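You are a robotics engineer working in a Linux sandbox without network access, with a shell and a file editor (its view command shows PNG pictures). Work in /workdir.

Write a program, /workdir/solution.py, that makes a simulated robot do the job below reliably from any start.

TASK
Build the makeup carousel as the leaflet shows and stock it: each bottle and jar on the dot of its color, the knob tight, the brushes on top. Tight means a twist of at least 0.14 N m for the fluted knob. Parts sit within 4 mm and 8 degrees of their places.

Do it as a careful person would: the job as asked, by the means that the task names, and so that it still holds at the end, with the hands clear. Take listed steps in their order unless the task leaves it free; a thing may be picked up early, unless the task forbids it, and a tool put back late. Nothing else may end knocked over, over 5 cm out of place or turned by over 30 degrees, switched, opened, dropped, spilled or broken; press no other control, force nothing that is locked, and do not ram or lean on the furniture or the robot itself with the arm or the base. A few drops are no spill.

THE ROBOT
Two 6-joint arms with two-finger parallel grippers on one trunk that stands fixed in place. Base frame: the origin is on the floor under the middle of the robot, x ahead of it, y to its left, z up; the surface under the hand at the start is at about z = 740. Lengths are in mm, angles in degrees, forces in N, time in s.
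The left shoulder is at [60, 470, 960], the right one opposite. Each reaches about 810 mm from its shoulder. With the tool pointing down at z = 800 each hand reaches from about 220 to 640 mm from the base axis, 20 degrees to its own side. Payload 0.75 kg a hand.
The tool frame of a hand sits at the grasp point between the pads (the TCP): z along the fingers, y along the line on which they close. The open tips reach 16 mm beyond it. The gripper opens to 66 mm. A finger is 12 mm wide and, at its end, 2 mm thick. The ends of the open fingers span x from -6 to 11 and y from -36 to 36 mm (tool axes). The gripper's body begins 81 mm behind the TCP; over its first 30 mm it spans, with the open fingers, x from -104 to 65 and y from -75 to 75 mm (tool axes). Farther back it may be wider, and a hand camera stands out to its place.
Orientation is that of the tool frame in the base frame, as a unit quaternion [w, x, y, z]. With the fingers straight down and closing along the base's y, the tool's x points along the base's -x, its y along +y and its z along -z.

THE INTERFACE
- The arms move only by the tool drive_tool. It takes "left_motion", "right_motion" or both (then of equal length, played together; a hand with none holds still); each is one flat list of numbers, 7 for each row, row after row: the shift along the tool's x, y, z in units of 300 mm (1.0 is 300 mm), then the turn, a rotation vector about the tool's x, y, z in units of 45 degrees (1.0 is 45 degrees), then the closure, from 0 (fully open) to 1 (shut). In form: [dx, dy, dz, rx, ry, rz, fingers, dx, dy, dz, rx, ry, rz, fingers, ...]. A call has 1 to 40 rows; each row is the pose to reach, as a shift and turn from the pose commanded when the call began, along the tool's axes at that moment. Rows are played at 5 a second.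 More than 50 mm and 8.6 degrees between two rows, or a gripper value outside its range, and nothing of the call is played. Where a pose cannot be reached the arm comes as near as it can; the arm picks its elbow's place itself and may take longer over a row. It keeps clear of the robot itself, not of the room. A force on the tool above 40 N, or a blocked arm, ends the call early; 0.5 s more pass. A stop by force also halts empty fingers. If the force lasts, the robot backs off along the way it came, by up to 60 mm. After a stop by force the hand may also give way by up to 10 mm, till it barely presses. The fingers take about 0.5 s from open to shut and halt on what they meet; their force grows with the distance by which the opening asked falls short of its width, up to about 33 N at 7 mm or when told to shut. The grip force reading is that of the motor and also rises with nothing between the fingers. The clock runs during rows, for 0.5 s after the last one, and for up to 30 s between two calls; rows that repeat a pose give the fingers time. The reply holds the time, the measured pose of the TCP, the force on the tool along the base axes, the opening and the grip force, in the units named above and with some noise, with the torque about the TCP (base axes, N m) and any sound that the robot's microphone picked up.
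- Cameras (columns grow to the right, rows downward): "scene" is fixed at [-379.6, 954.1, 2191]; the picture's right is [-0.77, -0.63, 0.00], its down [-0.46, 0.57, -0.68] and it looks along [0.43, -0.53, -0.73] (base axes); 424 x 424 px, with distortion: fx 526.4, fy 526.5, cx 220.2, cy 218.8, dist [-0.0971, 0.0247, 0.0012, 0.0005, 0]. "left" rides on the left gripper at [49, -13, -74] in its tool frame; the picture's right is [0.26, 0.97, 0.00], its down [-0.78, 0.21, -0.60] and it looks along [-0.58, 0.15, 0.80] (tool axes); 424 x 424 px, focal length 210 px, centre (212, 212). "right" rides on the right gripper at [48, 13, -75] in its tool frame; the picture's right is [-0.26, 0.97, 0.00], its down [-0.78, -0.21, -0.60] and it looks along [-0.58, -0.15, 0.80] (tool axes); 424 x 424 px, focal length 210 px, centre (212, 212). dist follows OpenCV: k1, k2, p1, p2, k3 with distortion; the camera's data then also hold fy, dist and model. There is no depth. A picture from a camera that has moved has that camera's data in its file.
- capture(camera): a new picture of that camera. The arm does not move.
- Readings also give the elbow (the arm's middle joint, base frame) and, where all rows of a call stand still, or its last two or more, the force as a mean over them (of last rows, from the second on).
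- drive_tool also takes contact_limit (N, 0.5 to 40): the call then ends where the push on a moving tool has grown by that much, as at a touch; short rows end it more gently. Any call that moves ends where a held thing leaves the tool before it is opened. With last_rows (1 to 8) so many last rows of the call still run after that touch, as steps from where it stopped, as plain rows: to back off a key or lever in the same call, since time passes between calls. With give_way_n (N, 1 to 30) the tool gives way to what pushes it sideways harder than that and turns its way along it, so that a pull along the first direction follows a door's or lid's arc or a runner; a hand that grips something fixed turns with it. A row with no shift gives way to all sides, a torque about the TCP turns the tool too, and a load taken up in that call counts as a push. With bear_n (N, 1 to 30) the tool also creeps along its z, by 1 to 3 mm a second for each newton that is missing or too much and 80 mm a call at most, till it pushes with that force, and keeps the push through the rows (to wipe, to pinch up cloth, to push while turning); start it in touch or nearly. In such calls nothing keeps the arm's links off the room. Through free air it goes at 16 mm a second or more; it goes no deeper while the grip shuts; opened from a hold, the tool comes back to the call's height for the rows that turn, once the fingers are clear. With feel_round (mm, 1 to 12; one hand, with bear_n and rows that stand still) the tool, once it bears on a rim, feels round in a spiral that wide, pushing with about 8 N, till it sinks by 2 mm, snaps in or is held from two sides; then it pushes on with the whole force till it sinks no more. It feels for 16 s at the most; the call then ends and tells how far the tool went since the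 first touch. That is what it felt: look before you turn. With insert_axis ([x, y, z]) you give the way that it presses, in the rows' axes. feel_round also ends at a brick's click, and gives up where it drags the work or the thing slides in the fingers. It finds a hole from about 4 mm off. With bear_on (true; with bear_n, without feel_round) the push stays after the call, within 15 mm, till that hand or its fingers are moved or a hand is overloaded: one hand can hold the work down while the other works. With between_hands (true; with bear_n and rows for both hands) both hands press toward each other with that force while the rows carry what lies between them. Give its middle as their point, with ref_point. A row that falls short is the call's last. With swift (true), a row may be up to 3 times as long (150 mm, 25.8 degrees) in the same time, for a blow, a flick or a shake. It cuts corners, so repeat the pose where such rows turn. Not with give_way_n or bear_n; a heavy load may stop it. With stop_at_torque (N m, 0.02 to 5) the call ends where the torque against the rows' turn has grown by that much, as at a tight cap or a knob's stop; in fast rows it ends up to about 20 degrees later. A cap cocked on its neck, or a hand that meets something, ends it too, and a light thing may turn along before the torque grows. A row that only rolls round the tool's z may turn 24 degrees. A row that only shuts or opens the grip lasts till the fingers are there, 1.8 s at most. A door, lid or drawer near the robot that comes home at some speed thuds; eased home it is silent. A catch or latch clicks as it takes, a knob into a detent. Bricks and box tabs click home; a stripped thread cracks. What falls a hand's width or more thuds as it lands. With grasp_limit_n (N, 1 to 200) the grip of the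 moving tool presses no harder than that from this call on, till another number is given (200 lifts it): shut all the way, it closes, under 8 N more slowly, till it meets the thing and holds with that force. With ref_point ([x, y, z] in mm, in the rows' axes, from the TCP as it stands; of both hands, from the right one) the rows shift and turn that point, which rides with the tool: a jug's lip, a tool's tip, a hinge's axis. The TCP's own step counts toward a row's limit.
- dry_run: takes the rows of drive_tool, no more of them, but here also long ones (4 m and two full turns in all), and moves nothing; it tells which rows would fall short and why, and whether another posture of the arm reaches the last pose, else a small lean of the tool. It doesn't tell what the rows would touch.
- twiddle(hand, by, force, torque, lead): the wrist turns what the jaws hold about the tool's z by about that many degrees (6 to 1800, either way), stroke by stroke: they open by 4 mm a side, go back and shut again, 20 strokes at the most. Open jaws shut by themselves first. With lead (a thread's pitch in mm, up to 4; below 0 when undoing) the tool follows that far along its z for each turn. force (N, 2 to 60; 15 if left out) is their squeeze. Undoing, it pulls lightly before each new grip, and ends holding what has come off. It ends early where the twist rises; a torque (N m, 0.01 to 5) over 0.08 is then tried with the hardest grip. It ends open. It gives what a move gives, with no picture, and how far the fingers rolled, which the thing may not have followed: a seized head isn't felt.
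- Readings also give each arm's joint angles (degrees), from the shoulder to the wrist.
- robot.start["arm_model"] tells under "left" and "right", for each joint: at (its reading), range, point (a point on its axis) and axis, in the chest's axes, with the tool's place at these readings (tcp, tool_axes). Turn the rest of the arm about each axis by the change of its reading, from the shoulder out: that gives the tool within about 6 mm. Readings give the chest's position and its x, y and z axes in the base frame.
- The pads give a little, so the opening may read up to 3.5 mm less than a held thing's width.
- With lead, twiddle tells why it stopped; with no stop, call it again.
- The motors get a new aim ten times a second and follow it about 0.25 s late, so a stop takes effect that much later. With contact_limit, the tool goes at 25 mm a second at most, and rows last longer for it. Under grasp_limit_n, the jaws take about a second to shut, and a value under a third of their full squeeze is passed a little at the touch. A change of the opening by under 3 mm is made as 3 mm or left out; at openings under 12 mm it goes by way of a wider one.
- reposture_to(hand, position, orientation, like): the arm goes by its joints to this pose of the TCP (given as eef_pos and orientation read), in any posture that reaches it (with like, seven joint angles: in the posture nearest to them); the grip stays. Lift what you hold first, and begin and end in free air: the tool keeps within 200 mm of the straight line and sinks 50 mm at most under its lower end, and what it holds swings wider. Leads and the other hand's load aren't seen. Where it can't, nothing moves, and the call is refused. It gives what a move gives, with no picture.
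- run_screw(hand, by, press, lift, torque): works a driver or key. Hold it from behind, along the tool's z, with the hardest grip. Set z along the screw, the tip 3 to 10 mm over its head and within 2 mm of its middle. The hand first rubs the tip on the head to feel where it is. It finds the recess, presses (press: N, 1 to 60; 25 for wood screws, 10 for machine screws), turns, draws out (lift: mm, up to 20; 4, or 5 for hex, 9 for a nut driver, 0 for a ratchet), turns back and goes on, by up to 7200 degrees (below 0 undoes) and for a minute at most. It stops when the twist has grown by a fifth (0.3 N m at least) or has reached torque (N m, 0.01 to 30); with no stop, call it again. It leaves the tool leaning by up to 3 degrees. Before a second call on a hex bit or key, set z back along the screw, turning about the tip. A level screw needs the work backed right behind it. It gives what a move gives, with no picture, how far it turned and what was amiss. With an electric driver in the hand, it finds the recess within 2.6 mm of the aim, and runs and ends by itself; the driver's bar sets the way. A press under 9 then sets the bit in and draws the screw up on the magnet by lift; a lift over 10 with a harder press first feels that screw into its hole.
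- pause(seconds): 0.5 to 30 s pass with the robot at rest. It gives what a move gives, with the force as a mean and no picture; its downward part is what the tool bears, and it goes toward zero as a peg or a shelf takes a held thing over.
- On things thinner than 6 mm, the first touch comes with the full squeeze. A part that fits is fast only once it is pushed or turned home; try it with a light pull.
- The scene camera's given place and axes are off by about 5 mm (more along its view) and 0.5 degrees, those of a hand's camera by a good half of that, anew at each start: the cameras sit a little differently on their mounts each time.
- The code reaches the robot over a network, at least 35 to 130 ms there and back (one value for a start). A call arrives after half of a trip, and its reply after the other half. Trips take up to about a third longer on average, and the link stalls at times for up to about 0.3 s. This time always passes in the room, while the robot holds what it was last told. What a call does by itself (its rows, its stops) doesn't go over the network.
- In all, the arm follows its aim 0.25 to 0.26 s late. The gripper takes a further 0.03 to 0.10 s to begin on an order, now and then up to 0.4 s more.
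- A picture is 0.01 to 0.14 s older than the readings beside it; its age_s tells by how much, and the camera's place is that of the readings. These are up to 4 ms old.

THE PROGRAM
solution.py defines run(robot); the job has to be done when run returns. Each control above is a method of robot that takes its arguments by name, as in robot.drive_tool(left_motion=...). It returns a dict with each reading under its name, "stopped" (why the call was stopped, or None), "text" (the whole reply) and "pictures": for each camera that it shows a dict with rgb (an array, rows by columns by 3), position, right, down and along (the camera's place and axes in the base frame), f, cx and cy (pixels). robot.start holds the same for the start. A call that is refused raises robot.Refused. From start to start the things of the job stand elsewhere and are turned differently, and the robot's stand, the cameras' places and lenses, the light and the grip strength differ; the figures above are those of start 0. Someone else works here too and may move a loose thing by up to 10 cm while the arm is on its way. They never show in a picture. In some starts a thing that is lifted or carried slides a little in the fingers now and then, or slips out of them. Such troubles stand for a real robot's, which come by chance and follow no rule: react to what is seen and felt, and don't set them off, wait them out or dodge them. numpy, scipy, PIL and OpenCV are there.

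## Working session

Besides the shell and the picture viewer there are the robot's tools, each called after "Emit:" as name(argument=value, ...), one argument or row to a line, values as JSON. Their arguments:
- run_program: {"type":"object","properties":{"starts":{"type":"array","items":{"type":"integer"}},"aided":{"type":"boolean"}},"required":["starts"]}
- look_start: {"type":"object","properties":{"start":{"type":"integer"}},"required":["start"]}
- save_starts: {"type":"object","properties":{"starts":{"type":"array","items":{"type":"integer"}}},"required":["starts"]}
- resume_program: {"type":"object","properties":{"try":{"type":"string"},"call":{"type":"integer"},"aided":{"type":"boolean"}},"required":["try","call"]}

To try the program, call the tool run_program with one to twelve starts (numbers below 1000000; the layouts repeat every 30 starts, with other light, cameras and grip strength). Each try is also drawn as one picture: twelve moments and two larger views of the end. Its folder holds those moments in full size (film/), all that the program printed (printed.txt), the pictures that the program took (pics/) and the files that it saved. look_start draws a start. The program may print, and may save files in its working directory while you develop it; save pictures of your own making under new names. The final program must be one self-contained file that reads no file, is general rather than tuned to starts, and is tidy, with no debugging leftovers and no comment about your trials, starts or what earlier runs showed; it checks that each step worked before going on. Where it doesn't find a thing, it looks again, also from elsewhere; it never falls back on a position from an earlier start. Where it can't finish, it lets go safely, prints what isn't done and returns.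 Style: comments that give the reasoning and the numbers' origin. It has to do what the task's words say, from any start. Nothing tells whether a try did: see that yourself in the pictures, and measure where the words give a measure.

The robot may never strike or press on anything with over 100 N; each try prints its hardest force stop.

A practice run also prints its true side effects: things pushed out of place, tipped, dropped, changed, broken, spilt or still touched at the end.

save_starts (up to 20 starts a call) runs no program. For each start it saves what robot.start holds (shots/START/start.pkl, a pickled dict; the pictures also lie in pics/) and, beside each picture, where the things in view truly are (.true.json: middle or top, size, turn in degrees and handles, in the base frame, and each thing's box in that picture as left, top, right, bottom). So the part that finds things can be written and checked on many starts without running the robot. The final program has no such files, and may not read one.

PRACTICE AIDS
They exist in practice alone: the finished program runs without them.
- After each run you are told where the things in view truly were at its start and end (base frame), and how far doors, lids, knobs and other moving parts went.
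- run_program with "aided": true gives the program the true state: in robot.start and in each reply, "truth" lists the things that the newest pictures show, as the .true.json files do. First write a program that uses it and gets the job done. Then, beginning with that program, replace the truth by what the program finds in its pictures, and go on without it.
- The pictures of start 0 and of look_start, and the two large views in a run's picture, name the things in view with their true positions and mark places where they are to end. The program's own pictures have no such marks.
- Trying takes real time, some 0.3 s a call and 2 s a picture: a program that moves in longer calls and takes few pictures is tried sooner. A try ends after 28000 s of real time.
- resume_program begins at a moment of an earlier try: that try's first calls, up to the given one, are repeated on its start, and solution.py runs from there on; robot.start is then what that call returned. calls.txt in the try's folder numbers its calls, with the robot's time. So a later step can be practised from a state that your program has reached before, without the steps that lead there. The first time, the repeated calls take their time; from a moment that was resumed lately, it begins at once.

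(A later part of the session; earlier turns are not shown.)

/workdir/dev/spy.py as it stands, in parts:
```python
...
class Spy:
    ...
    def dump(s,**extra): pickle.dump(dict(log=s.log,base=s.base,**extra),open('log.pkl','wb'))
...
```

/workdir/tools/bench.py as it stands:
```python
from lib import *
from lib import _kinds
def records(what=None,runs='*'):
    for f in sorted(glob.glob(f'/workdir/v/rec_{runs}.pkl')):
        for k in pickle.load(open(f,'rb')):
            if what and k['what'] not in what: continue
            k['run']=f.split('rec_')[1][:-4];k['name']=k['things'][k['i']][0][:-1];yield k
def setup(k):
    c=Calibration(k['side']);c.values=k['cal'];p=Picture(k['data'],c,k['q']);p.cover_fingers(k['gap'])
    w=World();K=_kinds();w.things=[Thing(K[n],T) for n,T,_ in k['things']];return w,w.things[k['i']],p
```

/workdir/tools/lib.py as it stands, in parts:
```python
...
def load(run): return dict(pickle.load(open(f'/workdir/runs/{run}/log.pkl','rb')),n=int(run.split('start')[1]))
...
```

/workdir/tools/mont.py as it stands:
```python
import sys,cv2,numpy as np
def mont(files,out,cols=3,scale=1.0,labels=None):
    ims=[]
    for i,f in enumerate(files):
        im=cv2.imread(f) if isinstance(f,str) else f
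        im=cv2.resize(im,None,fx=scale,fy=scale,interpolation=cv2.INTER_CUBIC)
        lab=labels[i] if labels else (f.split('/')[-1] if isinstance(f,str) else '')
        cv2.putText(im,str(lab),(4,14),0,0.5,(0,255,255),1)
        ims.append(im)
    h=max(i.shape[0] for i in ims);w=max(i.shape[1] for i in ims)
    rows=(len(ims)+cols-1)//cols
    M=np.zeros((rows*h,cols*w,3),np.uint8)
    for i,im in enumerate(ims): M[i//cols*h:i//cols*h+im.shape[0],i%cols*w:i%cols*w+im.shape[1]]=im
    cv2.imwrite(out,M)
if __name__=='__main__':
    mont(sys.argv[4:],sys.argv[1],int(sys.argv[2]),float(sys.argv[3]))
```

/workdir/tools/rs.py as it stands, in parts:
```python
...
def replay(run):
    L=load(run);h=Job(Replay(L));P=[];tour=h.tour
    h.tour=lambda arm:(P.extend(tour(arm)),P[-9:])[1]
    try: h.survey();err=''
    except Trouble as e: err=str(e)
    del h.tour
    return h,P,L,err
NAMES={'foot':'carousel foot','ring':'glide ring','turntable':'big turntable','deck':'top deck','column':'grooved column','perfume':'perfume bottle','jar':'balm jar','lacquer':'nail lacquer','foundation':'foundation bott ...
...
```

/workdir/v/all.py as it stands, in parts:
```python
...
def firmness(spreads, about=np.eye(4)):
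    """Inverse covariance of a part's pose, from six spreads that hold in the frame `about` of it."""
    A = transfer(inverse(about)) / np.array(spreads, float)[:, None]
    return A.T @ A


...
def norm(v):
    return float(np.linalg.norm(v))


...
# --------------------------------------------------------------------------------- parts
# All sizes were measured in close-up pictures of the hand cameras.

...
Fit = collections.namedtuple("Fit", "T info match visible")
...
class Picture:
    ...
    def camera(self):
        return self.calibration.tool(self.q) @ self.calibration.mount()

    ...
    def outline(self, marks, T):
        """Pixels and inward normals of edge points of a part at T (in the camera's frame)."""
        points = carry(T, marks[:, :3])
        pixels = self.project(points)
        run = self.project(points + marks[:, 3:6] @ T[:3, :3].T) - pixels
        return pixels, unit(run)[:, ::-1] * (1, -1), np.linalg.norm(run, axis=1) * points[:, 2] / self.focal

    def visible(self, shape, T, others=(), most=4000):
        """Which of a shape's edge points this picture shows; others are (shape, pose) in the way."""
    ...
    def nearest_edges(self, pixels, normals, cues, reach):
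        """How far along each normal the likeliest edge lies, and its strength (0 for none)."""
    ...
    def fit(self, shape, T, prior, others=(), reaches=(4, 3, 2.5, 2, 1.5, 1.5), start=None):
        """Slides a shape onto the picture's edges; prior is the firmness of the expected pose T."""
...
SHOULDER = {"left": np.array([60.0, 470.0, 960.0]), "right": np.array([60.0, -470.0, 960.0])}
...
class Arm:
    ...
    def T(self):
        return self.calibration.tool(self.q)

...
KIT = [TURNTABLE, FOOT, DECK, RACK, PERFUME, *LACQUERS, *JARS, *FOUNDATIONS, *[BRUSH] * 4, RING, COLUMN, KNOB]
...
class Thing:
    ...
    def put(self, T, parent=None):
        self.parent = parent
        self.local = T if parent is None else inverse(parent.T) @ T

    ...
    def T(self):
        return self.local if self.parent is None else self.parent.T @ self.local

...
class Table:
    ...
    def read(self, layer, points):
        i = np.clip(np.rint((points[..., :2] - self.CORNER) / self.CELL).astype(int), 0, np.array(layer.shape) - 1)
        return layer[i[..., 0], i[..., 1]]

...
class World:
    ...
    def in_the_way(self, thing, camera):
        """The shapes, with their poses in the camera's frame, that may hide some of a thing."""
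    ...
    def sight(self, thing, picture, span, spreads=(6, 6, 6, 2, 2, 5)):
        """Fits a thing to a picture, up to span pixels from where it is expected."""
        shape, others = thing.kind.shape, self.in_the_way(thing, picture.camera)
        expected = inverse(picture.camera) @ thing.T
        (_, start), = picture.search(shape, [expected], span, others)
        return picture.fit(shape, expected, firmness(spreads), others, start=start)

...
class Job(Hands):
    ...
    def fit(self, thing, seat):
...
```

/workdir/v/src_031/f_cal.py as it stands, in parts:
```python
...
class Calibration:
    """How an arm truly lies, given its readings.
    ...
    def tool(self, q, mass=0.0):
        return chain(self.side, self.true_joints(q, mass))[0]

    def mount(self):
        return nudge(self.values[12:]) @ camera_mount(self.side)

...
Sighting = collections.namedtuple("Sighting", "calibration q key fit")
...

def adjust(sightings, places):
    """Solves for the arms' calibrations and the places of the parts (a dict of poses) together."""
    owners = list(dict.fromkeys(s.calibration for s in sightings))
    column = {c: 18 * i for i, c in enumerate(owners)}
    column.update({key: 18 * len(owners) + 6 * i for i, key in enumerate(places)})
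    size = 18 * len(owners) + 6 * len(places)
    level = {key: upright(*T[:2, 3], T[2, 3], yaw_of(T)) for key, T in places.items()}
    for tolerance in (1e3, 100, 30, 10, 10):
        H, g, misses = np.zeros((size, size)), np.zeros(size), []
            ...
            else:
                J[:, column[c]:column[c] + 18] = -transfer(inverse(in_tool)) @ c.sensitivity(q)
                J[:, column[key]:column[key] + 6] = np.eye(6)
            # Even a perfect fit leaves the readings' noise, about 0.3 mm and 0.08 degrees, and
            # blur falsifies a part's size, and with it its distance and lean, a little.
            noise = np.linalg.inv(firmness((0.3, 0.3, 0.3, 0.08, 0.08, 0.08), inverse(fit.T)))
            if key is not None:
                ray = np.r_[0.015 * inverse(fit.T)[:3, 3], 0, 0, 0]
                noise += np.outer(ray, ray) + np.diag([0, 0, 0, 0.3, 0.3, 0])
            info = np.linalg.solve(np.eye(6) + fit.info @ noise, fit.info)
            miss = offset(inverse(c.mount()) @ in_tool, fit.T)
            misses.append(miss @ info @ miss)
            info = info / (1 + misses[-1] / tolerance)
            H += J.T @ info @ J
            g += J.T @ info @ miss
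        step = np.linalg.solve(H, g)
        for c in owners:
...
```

```bash
cd /workdir/tools; cat rs.py dry.py; ls ../v/*.pkl | head -80 | tr '\n' ' '
```

```text
"""replays the survey of a logged run offline; caches the Job"""
from lib import *
import os
RUNS={int(r.split('start')[1]):r for r in ['025_start3','024_start7','027_start5']+[os.path.basename(p) for p in sorted(glob.glob('/workdir/runs/02[89]*')+glob.glob('/workdir/runs/030*'))]}
class Replay:
    Refused=KeyError
    def __init__(s,L): s.log=L['log'];s.start=s.log[0][2];s.i=0
    def capture(s,camera):
        s.i=next(i for i in range(s.i+1,len(s.log)) if s.log[i][0]=='capture');return s.log[s.i][2]
    def drive_tool(s,**kw):
        nxt=next((i for i in range(s.i+1,len(s.log)) if s.log[i][0]=='capture'),len(s.log))
        side='left' if 'left_motion' in kw else 'right'
        ok=[i for i in range(s.i+1,nxt) if side+'_motion' in s.log[i][1]]
        return s.log[ok[-1]][2] if ok else s.log[max(i for i in range(s.i+1) if s.log[i][0]!='capture')][2]
Hands.log=lambda s,*a:None
Hands.mark=lambda s,*a:None
def replay(run):
    L=load(run);h=Job(Replay(L));P=[];tour=h.tour
    h.tour=lambda arm:(P.extend(tour(arm)),P[-9:])[1]
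    try: h.survey();err=''
    except Trouble as e: err=str(e)
    del h.tour
    return h,P,L,err
NAMES={'foot':'carousel foot','ring':'glide ring','turntable':'big turntable','deck':'top deck','column':'grooved column','perfume':'perfume bottle','jar':'balm jar','lacquer':'nail lacquer','foundation':'foundation bottle','brush':'kabuki brush','divider':'divider'}
def compare(h,L):
    tr=[]
    for n,kw,r in L['log'][:49]: tr+=r.get('truth') or []
    A=[];B=[];N=[];un=[]
    for t in h.world.things:
        c=[x for x in tr if x['name']==NAMES.get(t.name.split()[-1])]
        if c:
            b=min(c,key=lambda x:norm(x['centre'][:2]-t.spot))
            if norm(b['centre'][:2]-t.spot)<30: A.append(t.spot);B.append(b['centre'][:2]);N.append((t,b));continue
        if t.kind not in(EMPTY_RACK,KNOB): un.append((t.name,t.spot.round()))
    A=np.array(A);B=np.array(B);a=A-A.mean(0);b=B-B.mean(0);th=np.degrees(np.arctan2((a[:,0]*b[:,1]-a[:,1]*b[:,0]).sum(),(a*b).sum()));res=np.linalg.norm(a@turn(2,th)[:2,:2].T-b,axis=1)
    yaw=[(t.name,round(wrap(yaw_of(t.T)+th-b['yaw'],min(t.kind.period,90)))) for t,b in N if t.kind.period]
    return 'shift',(B-A).mean(0),round(th,1),'max',res.max().round(1),N[res.argmax()][0].name,'yaw',[y for y in yaw if abs(y[1])>2],un
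if __name__=='__main__':
    for n in map(int,sys.argv[1:]):
        t0=time.time();h,P,L,err=replay(RUNS.get(n) or os.path.basename(glob.glob('/workdir/runs/*_start%d'%n)[-1]));print(n,err,*compare(h,L),round(time.time()-t0),flush=True)
        if not err: open('/workdir/v/sv%d.pkl'%n,'wb').write(save_state(h,h.arms[0].robot))
"""whole job, planning only, on the true layouts"""
from t10 import *
import traceback,os
class Robot:
    Refused=KeyError
class DryArm(Arm):
    def __init__(s,side):
        s.side=side;s.calibration=Calibration(side);s.held=None;s.gap=66;s.q=solve_joints(side,rest_pose(side));s.closure=0;s.aim=s.q;s.bias=np.zeros(6)
        s.reply=collections.defaultdict(int);s.width=4
    def track(s,readings,free=True):
        for q in readings:
            assert np.isfinite(q).all()
            if q[2]<8 or q[1]>69.8 or abs(q[5])>173 or q[4]>124 or q[4]<6 or abs(q[3])>130: s.job.warn.add('limit %s %s'%(s.job.now,q.round()//10*10))
        if np.abs(np.diff([s.q]+list(readings),axis=0)).max()>25: s.job.warn.add('jump '+s.job.now)
        s.q=readings[-1];s.job.rows+=len(readings)
    def open_to(s,gap): s.closure=1-min(gap,OPEN)/OPEN;s.gap=gap if gap else s.width-1
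    def shut(s,f=0): s.open_to(0)
    def roll(s,a): pass
    def look(s): return None
    def take_aim(s): pass
class Dry(Job):
    def __init__(s,n):
        h=load_state(open('/workdir/v/sv%d.pkl'%n,'rb').read(),None);s.world=h.world;s.arms=[DryArm('left'),DryArm('right')]
        for a,b in zip(s.arms,h.arms): a.calibration=b.calibration;a.calibration.values[1]+=float(os.environ.get("SH",0));a.q=a.reading_for(rest_pose(a.side))
        s.planner=Planner(s.world,s.arms);s.keep_clear=[];s.out=[];s.warn=set();s.rows=0;s.now=''
        for a in s.arms: a.job=s
    def survey(s): return []
    def mark(s,k): pass
    def log(s,*a):
        if a[0] in('plan','stow'): s.out.append('%s%s:%s%.0f'%('>'*(a[0]=='stow'),a[1].split()[-1][:3],a[2][0],a[3]))
    def spot(s,*a): return True
    def see_held(s,*a): return 0
    def pick(s,thing,plan): s.now=thing.name;plan.arm.width=thing.kind.grip.width;super().pick(thing,plan)
    def release(s,arm,seat): super().release(arm,seat);arm.width=4
    def lower(s,arm,seat): arm.line(s.at(arm,seat,0));return 0
    def recover(s,thing): raise
    def check_seated(s,*a): pass
    def knob_height(s,*a): return 0
    def stroke(s,arm): return True
if __name__=='__main__':
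    for n in map(int,sys.argv[1:]):
        t0=time.time();j=Dry(n);err=''
        try: j.build()
        except Trouble as e: err='TROUBLE %s %s %s'%(j.now,e,[f.name for f in traceback.extract_tb(e.__traceback__)][2:])
        except Exception: err=traceback.format_exc()[-600:]
        f=j.world.one(FOOT).spot;print(n,[round(norm(f-SHOULDER[s][:2])) for s in SHOULDER],*j.out,j.rows,round(time.time()-t0),sorted(j.warn)[:3] or '',err,flush=True)
../v/rec_031_start0.pkl ../v/rec_031_start12.pkl ../v/rec_031_start2.pkl ../v/rec_031_start24.pkl ../v/rec_031_start26.pkl ../v/rec_031_start4.pkl ../v/rec_031_start8.pkl ../v/reg.pkl ../v/sight.pkl ../v/sv0.pkl ../v/sv1.pkl ../v/sv10.pkl ../v/sv11.pkl ../v/sv12.pkl ../v/sv13.pkl ../v/sv14.pkl ../v/sv15.pkl ../v/sv16.pkl ../v/sv17.pkl ../v/sv18.pkl ../v/sv19.pkl ../v/sv2.pkl ../v/sv20.pkl ../v/sv21.pkl ../v/sv22.pkl ../v/sv23.pkl ../v/sv24.pkl ../v/sv25.pkl ../v/sv26.pkl ../v/sv27.pkl ../v/sv28.pkl ../v/sv29.pkl ../v/sv3.pkl ../v/sv4.pkl ../v/sv5.pkl ../v/sv6.pkl ../v/sv7.pkl ../v/sv8.pkl ../v/sv9.pkl 
```

```bash
cd /workdir/tools; export OMP_NUM_THREADS=1; cat > c1.py <<'E'
"""caches the survey's sightings and loose close-up fits for the 031 runs"""
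import rs,lib
from rs import *
from bench import records,setup
out={}
for n in (0,2,4,8,12,24,26):
    run='031_start%d'%n;last={}
    old=lib.adjust
    def spy(s,p): last['s']=s;last['p']=p;return old(s,p)
    lib.adjust=spy;h,P,L,err=replay(run);lib.adjust=old
    idx={t:i for i,t in enumerate(h.world.things)}
    S=[(s.calibration.side,s.q,idx.get(s.key),tuple(s.fit)) for s in last['s']];places={idx[t]:T for t,T in last['p'].items()}
    C=[]
    for k in records(['spot'],run):
        w,t,p=setup(k);f=w.sight(t,p,k['span'],(6,6,.15,.1,.1,4));t0=t.T;t.put(p.camera@f.T)
        g=p.fit(t.kind.shape,f.T,firmness((4,4,4,2,2,3)),w.in_the_way(t,p.camera),reaches=(4,3,3,2.5,2.5,2,1.5,1.5,1.5))
        C.append(dict(side=k['side'],q=k['q'],i=k['i'],name=k['name'],call=k['call'],T=t0,fit=tuple(g),span=k['span'],holding=any(x[2] for x in k['things'])))
    out[n]=dict(S=S,places=places,C=C,cal={a.side:a.calibration.values for a in h.arms},names=[t.name for t in h.world.things]);print(n,err,len(S),len(C),flush=True)
pickle.dump(out,open('../v/c1.pkl','wb'))
E
time python3 c1.py
```

```text
0  123 127
2  129 105
4  142 106
8  147 132
12  130 93
24  122 121
26  138 136
real	2m54.512s
user	2m53.579s
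sys	0m0.852s
```

```bash
cd /workdir/tools; export OMP_NUM_THREADS=1; cat > c2.py <<'E'
from lib import *
import lib,inspect
D=pickle.load(open('../v/c1.pkl','rb'))
src=open('../src/f_cal.py').read();src=src[src.index('def adjust'):]
def variant(*pairs):
    s=src
    for a,b in pairs: assert a in s;s=s.replace(a,b)
    G=dict(vars(lib));exec(s,G);return G['adjust']
def evaluate(d,cal):
    out=[]
    for side in('right','left'):
        for name,z0 in(('turntable',766),('deck',873)):
            z=[(cal[side].tool(c['q'])@cal[side].mount()@c['fit'][0])[2,3]-z0 for c in d['C'] if c['side']==side and c['name']==name and c['T'][2,3]>745 and c['fit'][2]>.7]
            out.append(np.median(z) if z else np.nan)
    return np.array(out)
def run(adj,upto=0):
    R=[]
    for n,d in D.items():
        cal={s:Calibration(s) for s in SHOULDER}
        for s in cal: cal[s].values=d['cal'][s].copy()
        places=dict(d['places']);S=[Sighting(cal[s],q,k,Fit(*f)) for s,q,k,f in d['S']]
        for c in d['C']:
            if c['call']<upto and c['T'][2,3]<745 and c['fit'][2]>.7 and not c['holding'] and c['name']!='rack':
                key=c['i']
                if norm(places[key][:2,3]-c['T'][:2,3])>4: continue
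                S.append(Sighting(cal[c['side']],c['q'],key,Fit(*c['fit'])))
        adj(S,places);R.append(evaluate(d,cal))
    R=np.array(R);print(R.T.round(1),np.nanstd(R,0))
if __name__=='__main__':
    print('base');run(adjust)
    print('ray5');run(variant(('0.015 *','0.05 *')))
    print('ray5 tilt');run(variant(('0.015 *','0.05 *'),('0.3, 0.3, 0])','2, 2, 0])')))
    print('online');run(adjust,250)
    print('online ray5');run(variant(('0.015 *','0.05 *')),250)
E
time python3 c2.py
```

```text
base
[[-0.8  2.8 -0.9 -0.4 -1.  -0.1 -0.6]
 [-0.6  3.2 -0.7 -0.4  nan  nan -0.4]
 [ nan  1.7 -0.5 -0.4 -0.3 -0.1 -0.4]
 [-1.   nan  nan -0.   nan  nan -0. ]] [1.24 1.47 0.77 0.46]
ray5
[[-0.9  2.6 -1.2 -0.8 -1.4 -0.3 -0.8]
 [-0.7  2.9 -1.1 -0.8  nan  nan -0.6]
 [ nan  1.6 -0.8 -0.8 -0.7 -0.2 -0.6]
 [-1.4  nan  nan -0.3  nan  nan -0.2]] [1.26 1.5  0.84 0.53]
ray5 tilt
[[-0.9  2.3 -1.3 -1.  -1.4 -0.2 -0.9]
 [-0.7  2.7 -1.2 -0.9  nan  nan -0.6]
 [ nan  1.2 -0.9 -1.  -0.9 -0.3 -0.8]
 [-1.4  nan  nan -0.6  nan  nan -0.4]] [1.2  1.44 0.79 0.45]
online
[[-1.1  2.7 -0.9 -0.3 -0.7  0.1 -0.7]
 [-0.9  3.  -0.7 -0.2  nan  nan -0.4]
 [ nan  0.8 -0.5 -1.5 -0.3 -0.3 -0.8]
 [-0.7  nan  nan -0.8  nan  nan -0.4]] [1.19 1.45 0.69 0.2 ]
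online ray5
[[-1.4  2.4 -1.2 -0.7 -1.  -0.1 -0.8]
 [-1.2  2.8 -1.1 -0.6  nan  nan -0.5]
 [ nan  0.7 -0.8 -1.7 -0.9 -0.4 -1.1]
 [-1.1  nan  nan -1.1  nan  nan -0.7]] [1.22 1.48 0.75 0.2 ]
real	0m12.344s
user	0m12.275s
sys	0m0.044s
```

```bash
cd /workdir/tools; export OMP_NUM_THREADS=1; cat > c3.py <<'E'
from c2 import *
for n,d in D.items(): print(n,d['cal']['right'],d['cal']['left'],sep='\n')
d=D[2];cal={s:Calibration(s) for s in SHOULDER}
for s in cal: cal[s].values=d['cal'][s].copy()
for c in d['C'][::2]:
    cam=cal[c['side']].tool(c['q'])@cal[c['side']].mount();T=cam@c['fit'][0]
    print(c['call'],c['side'][0],c['name'][-8:],int(c['holding']),'%.2f'%c['fit'][2],'dz %.1f'%(T[2,3]-c['T'][2,3]),c['T'][:3,3].round(),c['q'].round())
E
time python3 c3.py
```

```text
0
[-0.91 -0.09  0.32  3.35 -1.41  1.72  0.   -0.   -0.13 -0.06 -0.19  0.    0.44  3.78  0.52  0.03 -0.28 -0.08]
[ 1.06 -0.56  0.33 -2.03 -0.67 -2.74  0.    0.05  0.01  0.08  0.13 -0.   -2.26 -1.58 -4.08 -0.06 -0.13  0.06]
2
[ 1.47  0.04 -0.08 -3.25 -2.75 -2.11  0.    0.   -0.   -0.17 -0.06 -0.   -1.09  2.11  0.26 -0.18 -0.    0.06]
[-0.2   0.03 -0.18  1.51 -0.58  1.89  0.   -0.    0.01  0.15 -0.09 -0.    0.95  2.18 -6.34  0.05 -0.01  0.01]
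4
[-0.5   0.23 -0.32  2.79 -0.26 -2.84  0.   -0.01 -0.07  0.1   0.13 -0.   -2.33  1.74  4.43  0.02  0.09  0.02]
[ 1.56 -0.77  0.66 -3.18  0.08  0.64  0.    0.04  0.04  0.    0.02  0.   -0.71  1.31 -3.12 -0.08 -0.05 -0.12]
8
[-0.01  0.26 -0.26  0.92 -1.13  2.33  0.   -0.03 -0.03  0.05 -0.06  0.   -0.53 -2.2   0.22  0.09 -0.1  -0.05]
[ 1.35  0.04 -0.36 -2.78  0.64  4.8   0.    0.01 -0.03 -0.08  0.11  0.   -8.09 -0.55  8.65  0.22  0.29 -0.06]
12
[-1.43  0.18 -0.32  2.92  2.76 -1.67  0.    0.   -0.05  0.08  0.09 -0.    3.08  0.28 -7.72 -0.03 -0.19  0.01]
[-0.21 -0.7   0.49 -0.73 -1.34 -0.32  0.    0.07  0.02  0.02 -0.04 -0.   -1.9  -2.78  0.09  0.08 -0.18  0.12]
24
[-1.5  -0.28  0.3   3.58 -0.86  1.61  0.   -0.02 -0.01  0.16 -0.02  0.   -4.87 -0.88  3.86  0.11  0.19 -0.06]
[ 0.23 -0.   -0.1  -0.63 -0.97 -0.99  0.    0.02 -0.06 -0.06  0.03  0.   -2.88  0.13 -0.23 -0.13  0.    0.15]
26
[ 0.04  0.28 -0.33  1.12 -0.34 -0.85  0.   -0.03 -0.02 -0.28  0.    0.   -2.81  0.37  3.6  -0.1  -0.19 -0.14]
[ 0.99 -0.08  0.02 -1.13  1.68  1.57  0.    0.01 -0.03 -0.01 -0.02  0.   -4.94  0.93  9.22  0.22  0.16 -0.1 ]
52 r  lacquer 0 0.95 dz -2.5 [414. -96. 740.] [45. 35. 67.  3. 80.  2.]
68 r undation 0 0.75 dz -1.0 [298. -42. 740.] [60. 30. 77.  3. 76.  2.]
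86 l ide ring 0 1.00 dz -0.6 [328.  62. 740.] [-57.  30.  77.  -1.  73.  57.]
105 l foot 0 0.92 dz 1.1 [581.  63. 740.] [-38.  34.  76.  -1.  44.  -1.]
118 l foot 0 0.96 dz 1.4 [341. -25. 740.] [-67.  39.  80.  28.  44. -65.]
124 l ide ring 0 0.96 dz -0.4 [324. 288. 740.] [-25.   5. 117. -12.  63. 118.]
134 l foot 1 0.99 dz 1.0 [344. -27. 740.] [-60.  45.  64.  -1.  62.   2.]
143 l foot 1 0.97 dz 1.5 [345. -29. 740.] [-60.  46.  69.  -2.  53.   3.]
151 l foot 1 0.97 dz 1.5 [345. -29. 740.] [-60.  44.  73.  -3.  48.   4.]
166 l foot 0 0.90 dz 0.5 [345. -29. 740.] [-60.  27.  82.  -1.  61.  -2.]
171 l urntable 0 0.95 dz 0.8 [506. 414. 740.] [-11.  32.  95.  10.  54. -99.]
188 l foot 1 0.00 dz -0.1 [344. -27. 740.] [-63.  49.  62.   7.  63. -45.]
205 r llow jar 0 0.90 dz 0.9 [ 460. -456.  740.] [ -16.   13.  107.   26.   65. -101.]
215 r urntable 1 0.93 dz 3.2 [344. -27. 766.] [ 52.  44.  64.   9.  55. -17.]
225 r urntable 1 0.94 dz 4.6 [345. -26. 766.] [ 52.  48.  62.   9.  54. -17.]
235 r urntable 1 0.95 dz 4.6 [345. -26. 766.] [ 52.  48.  62.   9.  54. -17.]
242 r urntable 1 0.95 dz 4.6 [345. -26. 766.] [ 52.  48.  63.  10.  54. -17.]
253 r urntable 1 0.94 dz 4.3 [345. -26. 766.] [ 52.  48.  64.   9.  53. -17.]
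262 r teal jar 0 0.93 dz 3.7 [518. -81. 740.] [39. 30. 79.  3. 53.  2.]
273 r urntable 1 0.89 dz 2.8 [345. -26. 766.] [ 47.  40.  72.  15.  53. -32.]
283 r urntable 0 0.86 dz 3.7 [345. -26. 766.] [ 46.  41.  72.  15.  54. -32.]
289 r  lacquer 0 0.92 dz -1.5 [ 402. -405.  740.] [  9.  13. 118.   4.  52.   1.]
302 r urntable 1 0.79 dz 2.1 [345. -26. 766.] [47. 38. 74.  3. 69. 72.]
310 r  lacquer 0 0.90 dz -3.1 [ 490. -190.  740.] [32. 36. 67.  3. 80.  2.]
321 r urntable 1 0.83 dz 3.5 [345. -28. 766.] [49. 28. 86.  3. 69. 42.]
329 r urntable 0 0.85 dz 2.4 [345. -28. 766.] [50. 27. 86.  1. 69. 42.]
335 r perfume 0 0.89 dz 0.0 [ 654. -380.  740.] [ 9. 44. 66. -3. 54. 21.]
348 r urntable 1 0.75 dz 2.3 [344. -26. 766.] [ 56.  22. 105.  24.  43. -54.]
362 r undation 0 0.90 dz -0.3 [ 378. -326.  740.] [  7.   1. 124.  29.  56. -89.]
372 r urntable 1 0.84 dz 2.7 [344. -25. 766.] [61. 39. 65.  0. 59.  7.]
382 r urntable 0 0.80 dz 2.0 [344. -25. 766.] [61. 38. 67.  1. 56.  7.]
388 r undation 0 0.83 dz -0.4 [ 339. -505.  740.] [ -15.    2.  133.   18.   51. -108.]
405 r urntable 1 0.78 dz 2.8 [345. -26. 766.] [64. 40. 68.  2. 65.  8.]
421 l column 0 0.91 dz 1.8 [398. 135. 740.] [-55.  15.  98.  19.  57. -68.]
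429 l urntable 1 0.61 dz 2.3 [345. -26. 766.] [-65.  36.  65.  14.  66. -49.]
441 l urntable 1 0.69 dz 1.9 [345. -26. 766.] [-65.  37.  70.  15.  59. -51.]
457 r rack 0 0.92 dz 0.9 [ 549. -343.  740.] [ 23.  16. 100.  -8.  49.  33.]
466 r urntable 1 0.70 dz 2.9 [345. -28. 766.] [55. 29. 63.  7. 71. -9.]
485 r urntable 0 0.60 dz 2.0 [345. -28. 766.] [ 55.  31.  76.   7.  55. -10.]
490 r rack 0 0.82 dz -2.2 [ 550. -342.  740.] [12. 31. 81.  4. 71. 15.]
503 r urntable 1 0.59 dz 2.7 [345. -28. 766.] [51. 40. 49.  2. 95. 78.]
516 r rack 0 0.93 dz 0.8 [ 551. -342.  740.] [17. 21. 93. -5. 50. 24.]
525 r urntable 1 0.66 dz 2.9 [345. -28. 766.] [ 68.  35.  54. -17.  95.  94.]
546 r urntable 0 0.72 dz 0.8 [346. -29. 766.] [ 67.  36.  67. -17.  82.  99.]
552 r rack 0 0.91 dz 0.8 [ 551. -342.  740.] [ 9. 26. 92. -1. 45. 15.]
564 r urntable 1 0.69 dz 2.6 [346. -30. 766.] [ 53.  14.  93.   9.  56. -13.]
583 r deck 0 0.92 dz 2.8 [ 680. -158.  740.] [25. 30. 83.  4. 42.  2.]
592 r urntable 1 0.73 dz 3.0 [345. -28. 766.] [ 41.  23.  88.  32.  63. -77.]
603 r urntable 0 0.73 dz 2.9 [345. -28. 766.] [ 41.  22.  89.  32.  61. -75.]
608 r knob 0 0.92 dz 0.8 [ 390. -196.  740.] [ 38.  29. 100.   4.  54. -13.]
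623 r deck 1 0.93 dz 3.1 [345. -28. 873.] [  56.   37.   61.    3.   85. -125.]
641 l urntable 0 0.69 dz 2.0 [345. -28. 766.] [-32.  32.  90. -49.  61. -76.]
664 r deck 0 0.89 dz 3.1 [345. -26. 873.] [  56.   38.   60.    3.   85. -149.]
real	0m0.449s
user	0m0.397s
sys	0m0.052s
```

```bash
cd /workdir/tools; export OMP_NUM_THREADS=1; cat > c4.py <<'E'
from bench import *
N=collections.defaultdict(list)
for k in records(['spot']):
    if k['name'] not in('turntable',) or k['side']!='right': continue
    key=k['run'][9:]
    if len(N[key])>=8: continue
    w,t,p=setup(k)
    f=w.sight(t,p,k['span'],(6,6,.15,.1,.1,4));t.put(p.camera@f.T);o=w.in_the_way(t,p.camera);f0=p.focal;row=[]
    g=p.fit(t.kind.shape,f.T,firmness((4,4,4,2,2,3)),o,reaches=(4,3,3,2.5,2.5,2,1.5,1.5,1.5))
    if g.visible<.2: continue
    for e in(-.03,-.02,-.01,0,.01,.02,.03):
        p.focal=f0*(1+e);T=g.T.copy();T[2,3]*=1+e
        h=p.fit(t.kind.shape,T,firmness((9,9,9,4,4,5)),o,reaches=(3,3,2.5,2.5,2,1.5,1.5,1.5))
        m,s=p.visible(t.kind.shape,h.T,o);m=m[s];q,n,_=p.outline(m,h.T);gp,st=p.nearest_edges(q,n,m[:,6:],2.4)
        row.append(np.mean(np.minimum(np.where(st>0,np.abs(gp),2),2)))
    N[key].append(row)
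for k,v in N.items(): print(k,len(v),np.mean(v,0).round(3)*100)
for n in(0,2,4): print({s:{a:b for a,b in load('031_start%d'%n)['log'][0][2]['pictures'][s].items() if a!='rgb'} for s in('right',)})
E
time python3 c4.py
```

```text
0 8 [50.2 46.4 42.5 40.8 39.7 41.2 44.4]
12 8 [58.  56.2 54.2 52.8 52.2 53.9 57. ]
2 8 [50.2 44.9 41.8 42.2 41.3 43.1 46.1]
24 8 [42.4 38.7 36.5 35.2 36.  38.6 42.4]
26 8 [59.1 56.8 56.  54.2 52.6 53.2 55. ]
4 8 [40.4 37.8 36.  34.9 35.6 36.9 40.8]
8 8 [47.  43.1 39.4 37.1 36.5 37.1 39.3]
{'right': {'position': array([ 322.5, -271.7, 1126.7]), 'right': array([ 0.25,  0.97, -0.01]), 'down': array([ 0.78, -0.2 ,  0.59]), 'along': array([ 0.57, -0.16, -0.81]), 'f': 210.2, 'cx': 212.0, 'cy': 212.0, 'age_s': 0.024}}
{'right': {'position': array([ 351.9, -255. , 1103.4]), 'right': array([ 0.25,  0.97, -0.01]), 'down': array([ 0.79, -0.2 ,  0.59]), 'along': array([ 0.56, -0.16, -0.81]), 'f': 210.2, 'cx': 212.0, 'cy': 212.0, 'age_s': 0.039}}
{'right': {'position': array([ 409.1, -308.3, 1069.3]), 'right': array([ 0.25,  0.97, -0.01]), 'down': array([ 0.78, -0.2 ,  0.59]), 'along': array([ 0.57, -0.16, -0.81]), 'f': 210.2, 'cx': 212.0, 'cy': 212.0, 'age_s': 0.028}}
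real	0m18.418s
user	0m18.140s
sys	0m0.256s
```

```bash
cd /workdir/tools; export OMP_NUM_THREADS=1; cat > c5.py <<'E'
from c2 import *
from rs import NAMES
for n,d in D.items():
    L=load('031_start%d'%n);tr=[]
    for _,kw,r in L['log'][:49]: tr+=r.get('truth') or []
    A=[];B=[];N=[]
    for i,T in d['places'].items():
        c=[x for x in tr if x['name']==NAMES.get(d['names'][i].split()[-1])]
        if c:
            b=min(c,key=lambda x:norm(x['centre'][:2]-T[:2,3]))
            if norm(b['centre'][:2]-T[:2,3])<30: A.append(T[:2,3]);B.append(b['centre'][:2])
    A=np.array(A);B=np.array(B);a=(A-A.mean(0))@(1,1j);b=(B-B.mean(0))@(1,1j);s=(a*b.conj()).sum()/(b*b.conj()).sum()
    print(n,len(A),'scale %.4f'%abs(s),'rot %.2f'%np.degrees(np.angle(s)),(A-B).mean(0),np.abs(a-s*b).max().round(1),'z',np.array([T[2,3]-740 for T in d['places'].values()]).round(1))
E
time python3 c5.py
```

```text
0 12 scale 0.9987 rot 0.36 [4.42 3.46] 1.3 z [-0.3 -0.6  0.   0.2  0.   0.   0.1  0.  -0.1  0.   0.   0.2  0.1 -0.   0.   0.1 -0.1  0.2]
2 12 scale 1.0025 rot 0.45 [6.24 2.02] 1.4 z [ 0.1 -0.5 -0.1  0.1 -0.1  0.   0.3 -0.1 -0.2  0.1  0.   0.1 -0.  -0.  -0.  -0.   0.1 -0. ]
4 13 scale 0.9971 rot 0.51 [0.55 3.51] 0.8 z [-0.  -0.6 -0.1  0.1 -0.   0.1  0.3 -0.1 -0.1  0.1  0.1  0.1 -0.  -0.1 -0.1 -0.   0.   0.1]
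8 12 scale 0.9989 rot 0.40 [4.4  2.92] 1.0 z [-0.1 -0.6  0.1  0.2  0.1  0.3  0.4 -0.2 -0.1 -0.   0.   0.1 -0.1  0.   0.1  0.   0.   0.1]
12 12 scale 0.9969 rot -0.45 [-4.09 -0.96] 0.8 z [-0.3 -0.4 -0.1  0.1  0.1  0.2 -0.   0.  -0.1 -0.   0.1 -0.   0.   0.   0.1 -0.   0.1  0.1]
24 13 scale 0.9987 rot -0.19 [3.53 0.98] 1.4 z [-0.  -0.4 -0.1  0.2 -0.1  0.2  0.1 -0.2 -0.1  0.   0.1 -0.  -0.1 -0.   0.1  0.1  0.2  0.1]
26 12 scale 0.9990 rot 0.57 [0.32 3.47] 0.6 z [-0.1 -0.5  0.1  0.2  0.   0.1  0.3 -0.   0.1 -0.1  0.1 -0.1 -0.  -0.  -0.   0.1  0.2 -0.1]
real	0m1.057s
user	0m0.709s
sys	0m0.307s
```

```bash
cd /workdir/tools; export OMP_NUM_THREADS=1; cat > c6.py <<'E'
from c2 import *
RAD={k.name:k.radius for k in KIT}
def run2(adj,which):
    R=[]
    for n,d in D.items():
        adj.__globals__['RR']=[RAD[x] for x in d['names']]
        cal={s:Calibration(s) for s in SHOULDER}
        for s in cal: cal[s].values=d['cal'][s].copy()
        places=dict(d['places']);S=[Sighting(cal[s],q,k,Fit(*f)) for s,q,k,f in d['S']];m=0
        for c in d['C']:
            if c['T'][2,3]<745 and c['fit'][2]>.7 and not c['holding'] and which(c):
                key=c['i']
                if norm(places[key][:2,3]-c['T'][:2,3])>7: continue
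                S.append(Sighting(cal[c['side']],c['q'],key,Fit(*c['fit'])));m+=1
        adj(S,places);R.append(evaluate(d,cal))
    R=np.array(R);print(R.T.round(1),np.nanstd(R,0))
for px in (.5,):
  v=variant(('0.015 *','%g*norm(fit.T[:3,3])/210/RR[key] *'%px))
  print('size',px);run2(v,lambda c:0)
  print('size big');run2(v,lambda c:c['name'] in('deck','turntable','foot'))
  print('size all');run2(v,lambda c:c['name']!='rack')
E
time python3 c6.py
```

```text
size 0.5Traceback (most recent call last):
  File "/workdir/tools/c6.py", line 19, in <module>
    print('size',px);run2(v,lambda c:0)
                     ~~~~^^^^^^^^^^^^^^
  File "/workdir/tools/c6.py", line 6, in run2
    adj.__globals__['RR']=[RAD[x] for x in d['names']]
                           ~~~^^^
KeyError: 'divider'

real	0m0.434s
user	0m0.389s
sys	0m0.040s
```

```bash
cd /workdir/tools; export OMP_NUM_THREADS=1; sed -i 's/RAD\[x\]/RAD.get(x,1)/' c6.py; time python3 c6.py
```

```text
size 0.5
[[-1.   2.5 -1.3 -0.9 -1.5 -0.4 -0.9]
 [-0.9  2.8 -1.1 -0.9  nan  nan -0.7]
 [ nan  1.5 -0.8 -0.9 -0.7 -0.2 -0.7]
 [-1.4  nan  nan -0.4  nan  nan -0.3]] [1.26 1.49 0.84 0.51]
size big
[[-1.5  2.1 -1.4 -1.3 -1.4 -0.6 -1.3]
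 [-1.3  2.5 -1.2 -1.2  nan  nan -0.9]
 [ nan  0.5 -0.6 -2.2  0.  -0.4 -1.1]
 [-1.1  nan  nan -1.5  nan  nan -0.7]] [1.2  1.46 0.86 0.33]
size all
[[-1.2  2.  -1.2 -1.3 -1.   0.  -1. ]
 [-1.1  2.4 -1.1 -1.1  nan  nan -0.7]
 [ nan  0.5 -0.6 -2.1  0.  -0.3 -1. ]
 [-0.9  nan  nan -1.5  nan  nan -0.5]] [1.1  1.35 0.82 0.39]
real	0m8.612s
user	0m8.543s
sys	0m0.040s
```

```bash
cd /workdir/tools; export OMP_NUM_THREADS=1; cat > c7.py <<'E'
from c2 import *
RAD={k.name:k.radius for k in KIT}
adj=variant(('0.015 *','.5*norm(fit.T[:3,3])/210/RR[key] *'))
for n in (2,4):
  d=D[n]
  for rep in (0,1,5):
    RR=collections.defaultdict(lambda:100,{i:RAD.get(x,1) for i,x in enumerate(d['names'])});adj.__globals__['RR']=RR
    cal={s:Calibration(s) for s in SHOULDER}
    for s in cal: cal[s].values=d['cal'][s].copy()
    places=dict(d['places']);S=[Sighting(cal[s],q,k,Fit(*f)) for s,q,k,f in d['S']];n0=len(S)
    C=[c for c in d['C'] if c['name'] in('deck','turntable') and c['fit'][2]>.75 and c['side']=='right'][::2]
    for j,c in enumerate(C*rep):
        places['c%d'%j]=c['T'];S.append(Sighting(cal[c['side']],c['q'],'c%d'%j,Fit(*c['fit'])))
    m=adj(S,places);r=[i for i in range(n0) if S[i].calibration.side=='right']
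    print(n,len(S)-n0,evaluate(d,cal),'survey chi',np.log1p(m[r]/10).sum()*10,len(r),np.median(m[n0:]) if rep else '','\n',cal['right'].values)
E
time python3 c7.py
```

```text
2 0 [2.47 2.82 1.55  nan] survey chi 189.7178958673712 66  
 [ 1.48  0.    0.01 -3.25 -2.8  -2.09  0.    0.01 -0.01 -0.17 -0.04 -0.   -1.08  2.12  0.32 -0.18 -0.02  0.06]
2 16 [0.53 0.93 1.41  nan] survey chi 203.9080130249874 66 1.2646298256466766 
 [ 1.52  0.03  0.06 -3.29 -2.95 -2.09  0.    0.02  0.01 -0.2  -0.17 -0.   -0.61  2.2   0.56 -0.15 -0.17  0.09]
2 80 [0.11 0.6  1.46  nan] survey chi 232.27334002660945 66 1.5489305762905066 
 [ 1.51  0.13  0.14 -3.3  -3.03 -2.15  0.    0.01 -0.02 -0.01 -0.44 -0.   -0.38  2.46  0.86 -0.06 -0.22  0.12]
4 0 [-1.29 -1.12 -0.79   nan] survey chi 184.56388820573906 72  
 [-0.49  0.21 -0.26  2.8  -0.3  -2.83  0.   -0.01 -0.07  0.09  0.16 -0.   -2.35  1.72  4.53  0.02  0.07  0.02]
4 17 [-0.54 -0.3  -0.77   nan] survey chi 186.15590387520092 72 0.6201265856066155 
 [-0.51  0.18 -0.6   2.82 -0.26 -2.83  0.   -0.01  0.03  0.15  0.12 -0.   -2.51  1.72  4.41  0.01  0.14  0.02]
4 85 [-0.5  -0.16 -0.83   nan] survey chi 190.53200184279228 72 0.42939902720452233 
 [-0.57  0.22 -0.97  2.89 -0.27 -2.89  0.   -0.02  0.13  0.21  0.15 -0.   -2.48  1.71  4.37  0.02  0.16  0.02]
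real	0m3.734s
user	0m3.698s
sys	0m0.032s
```

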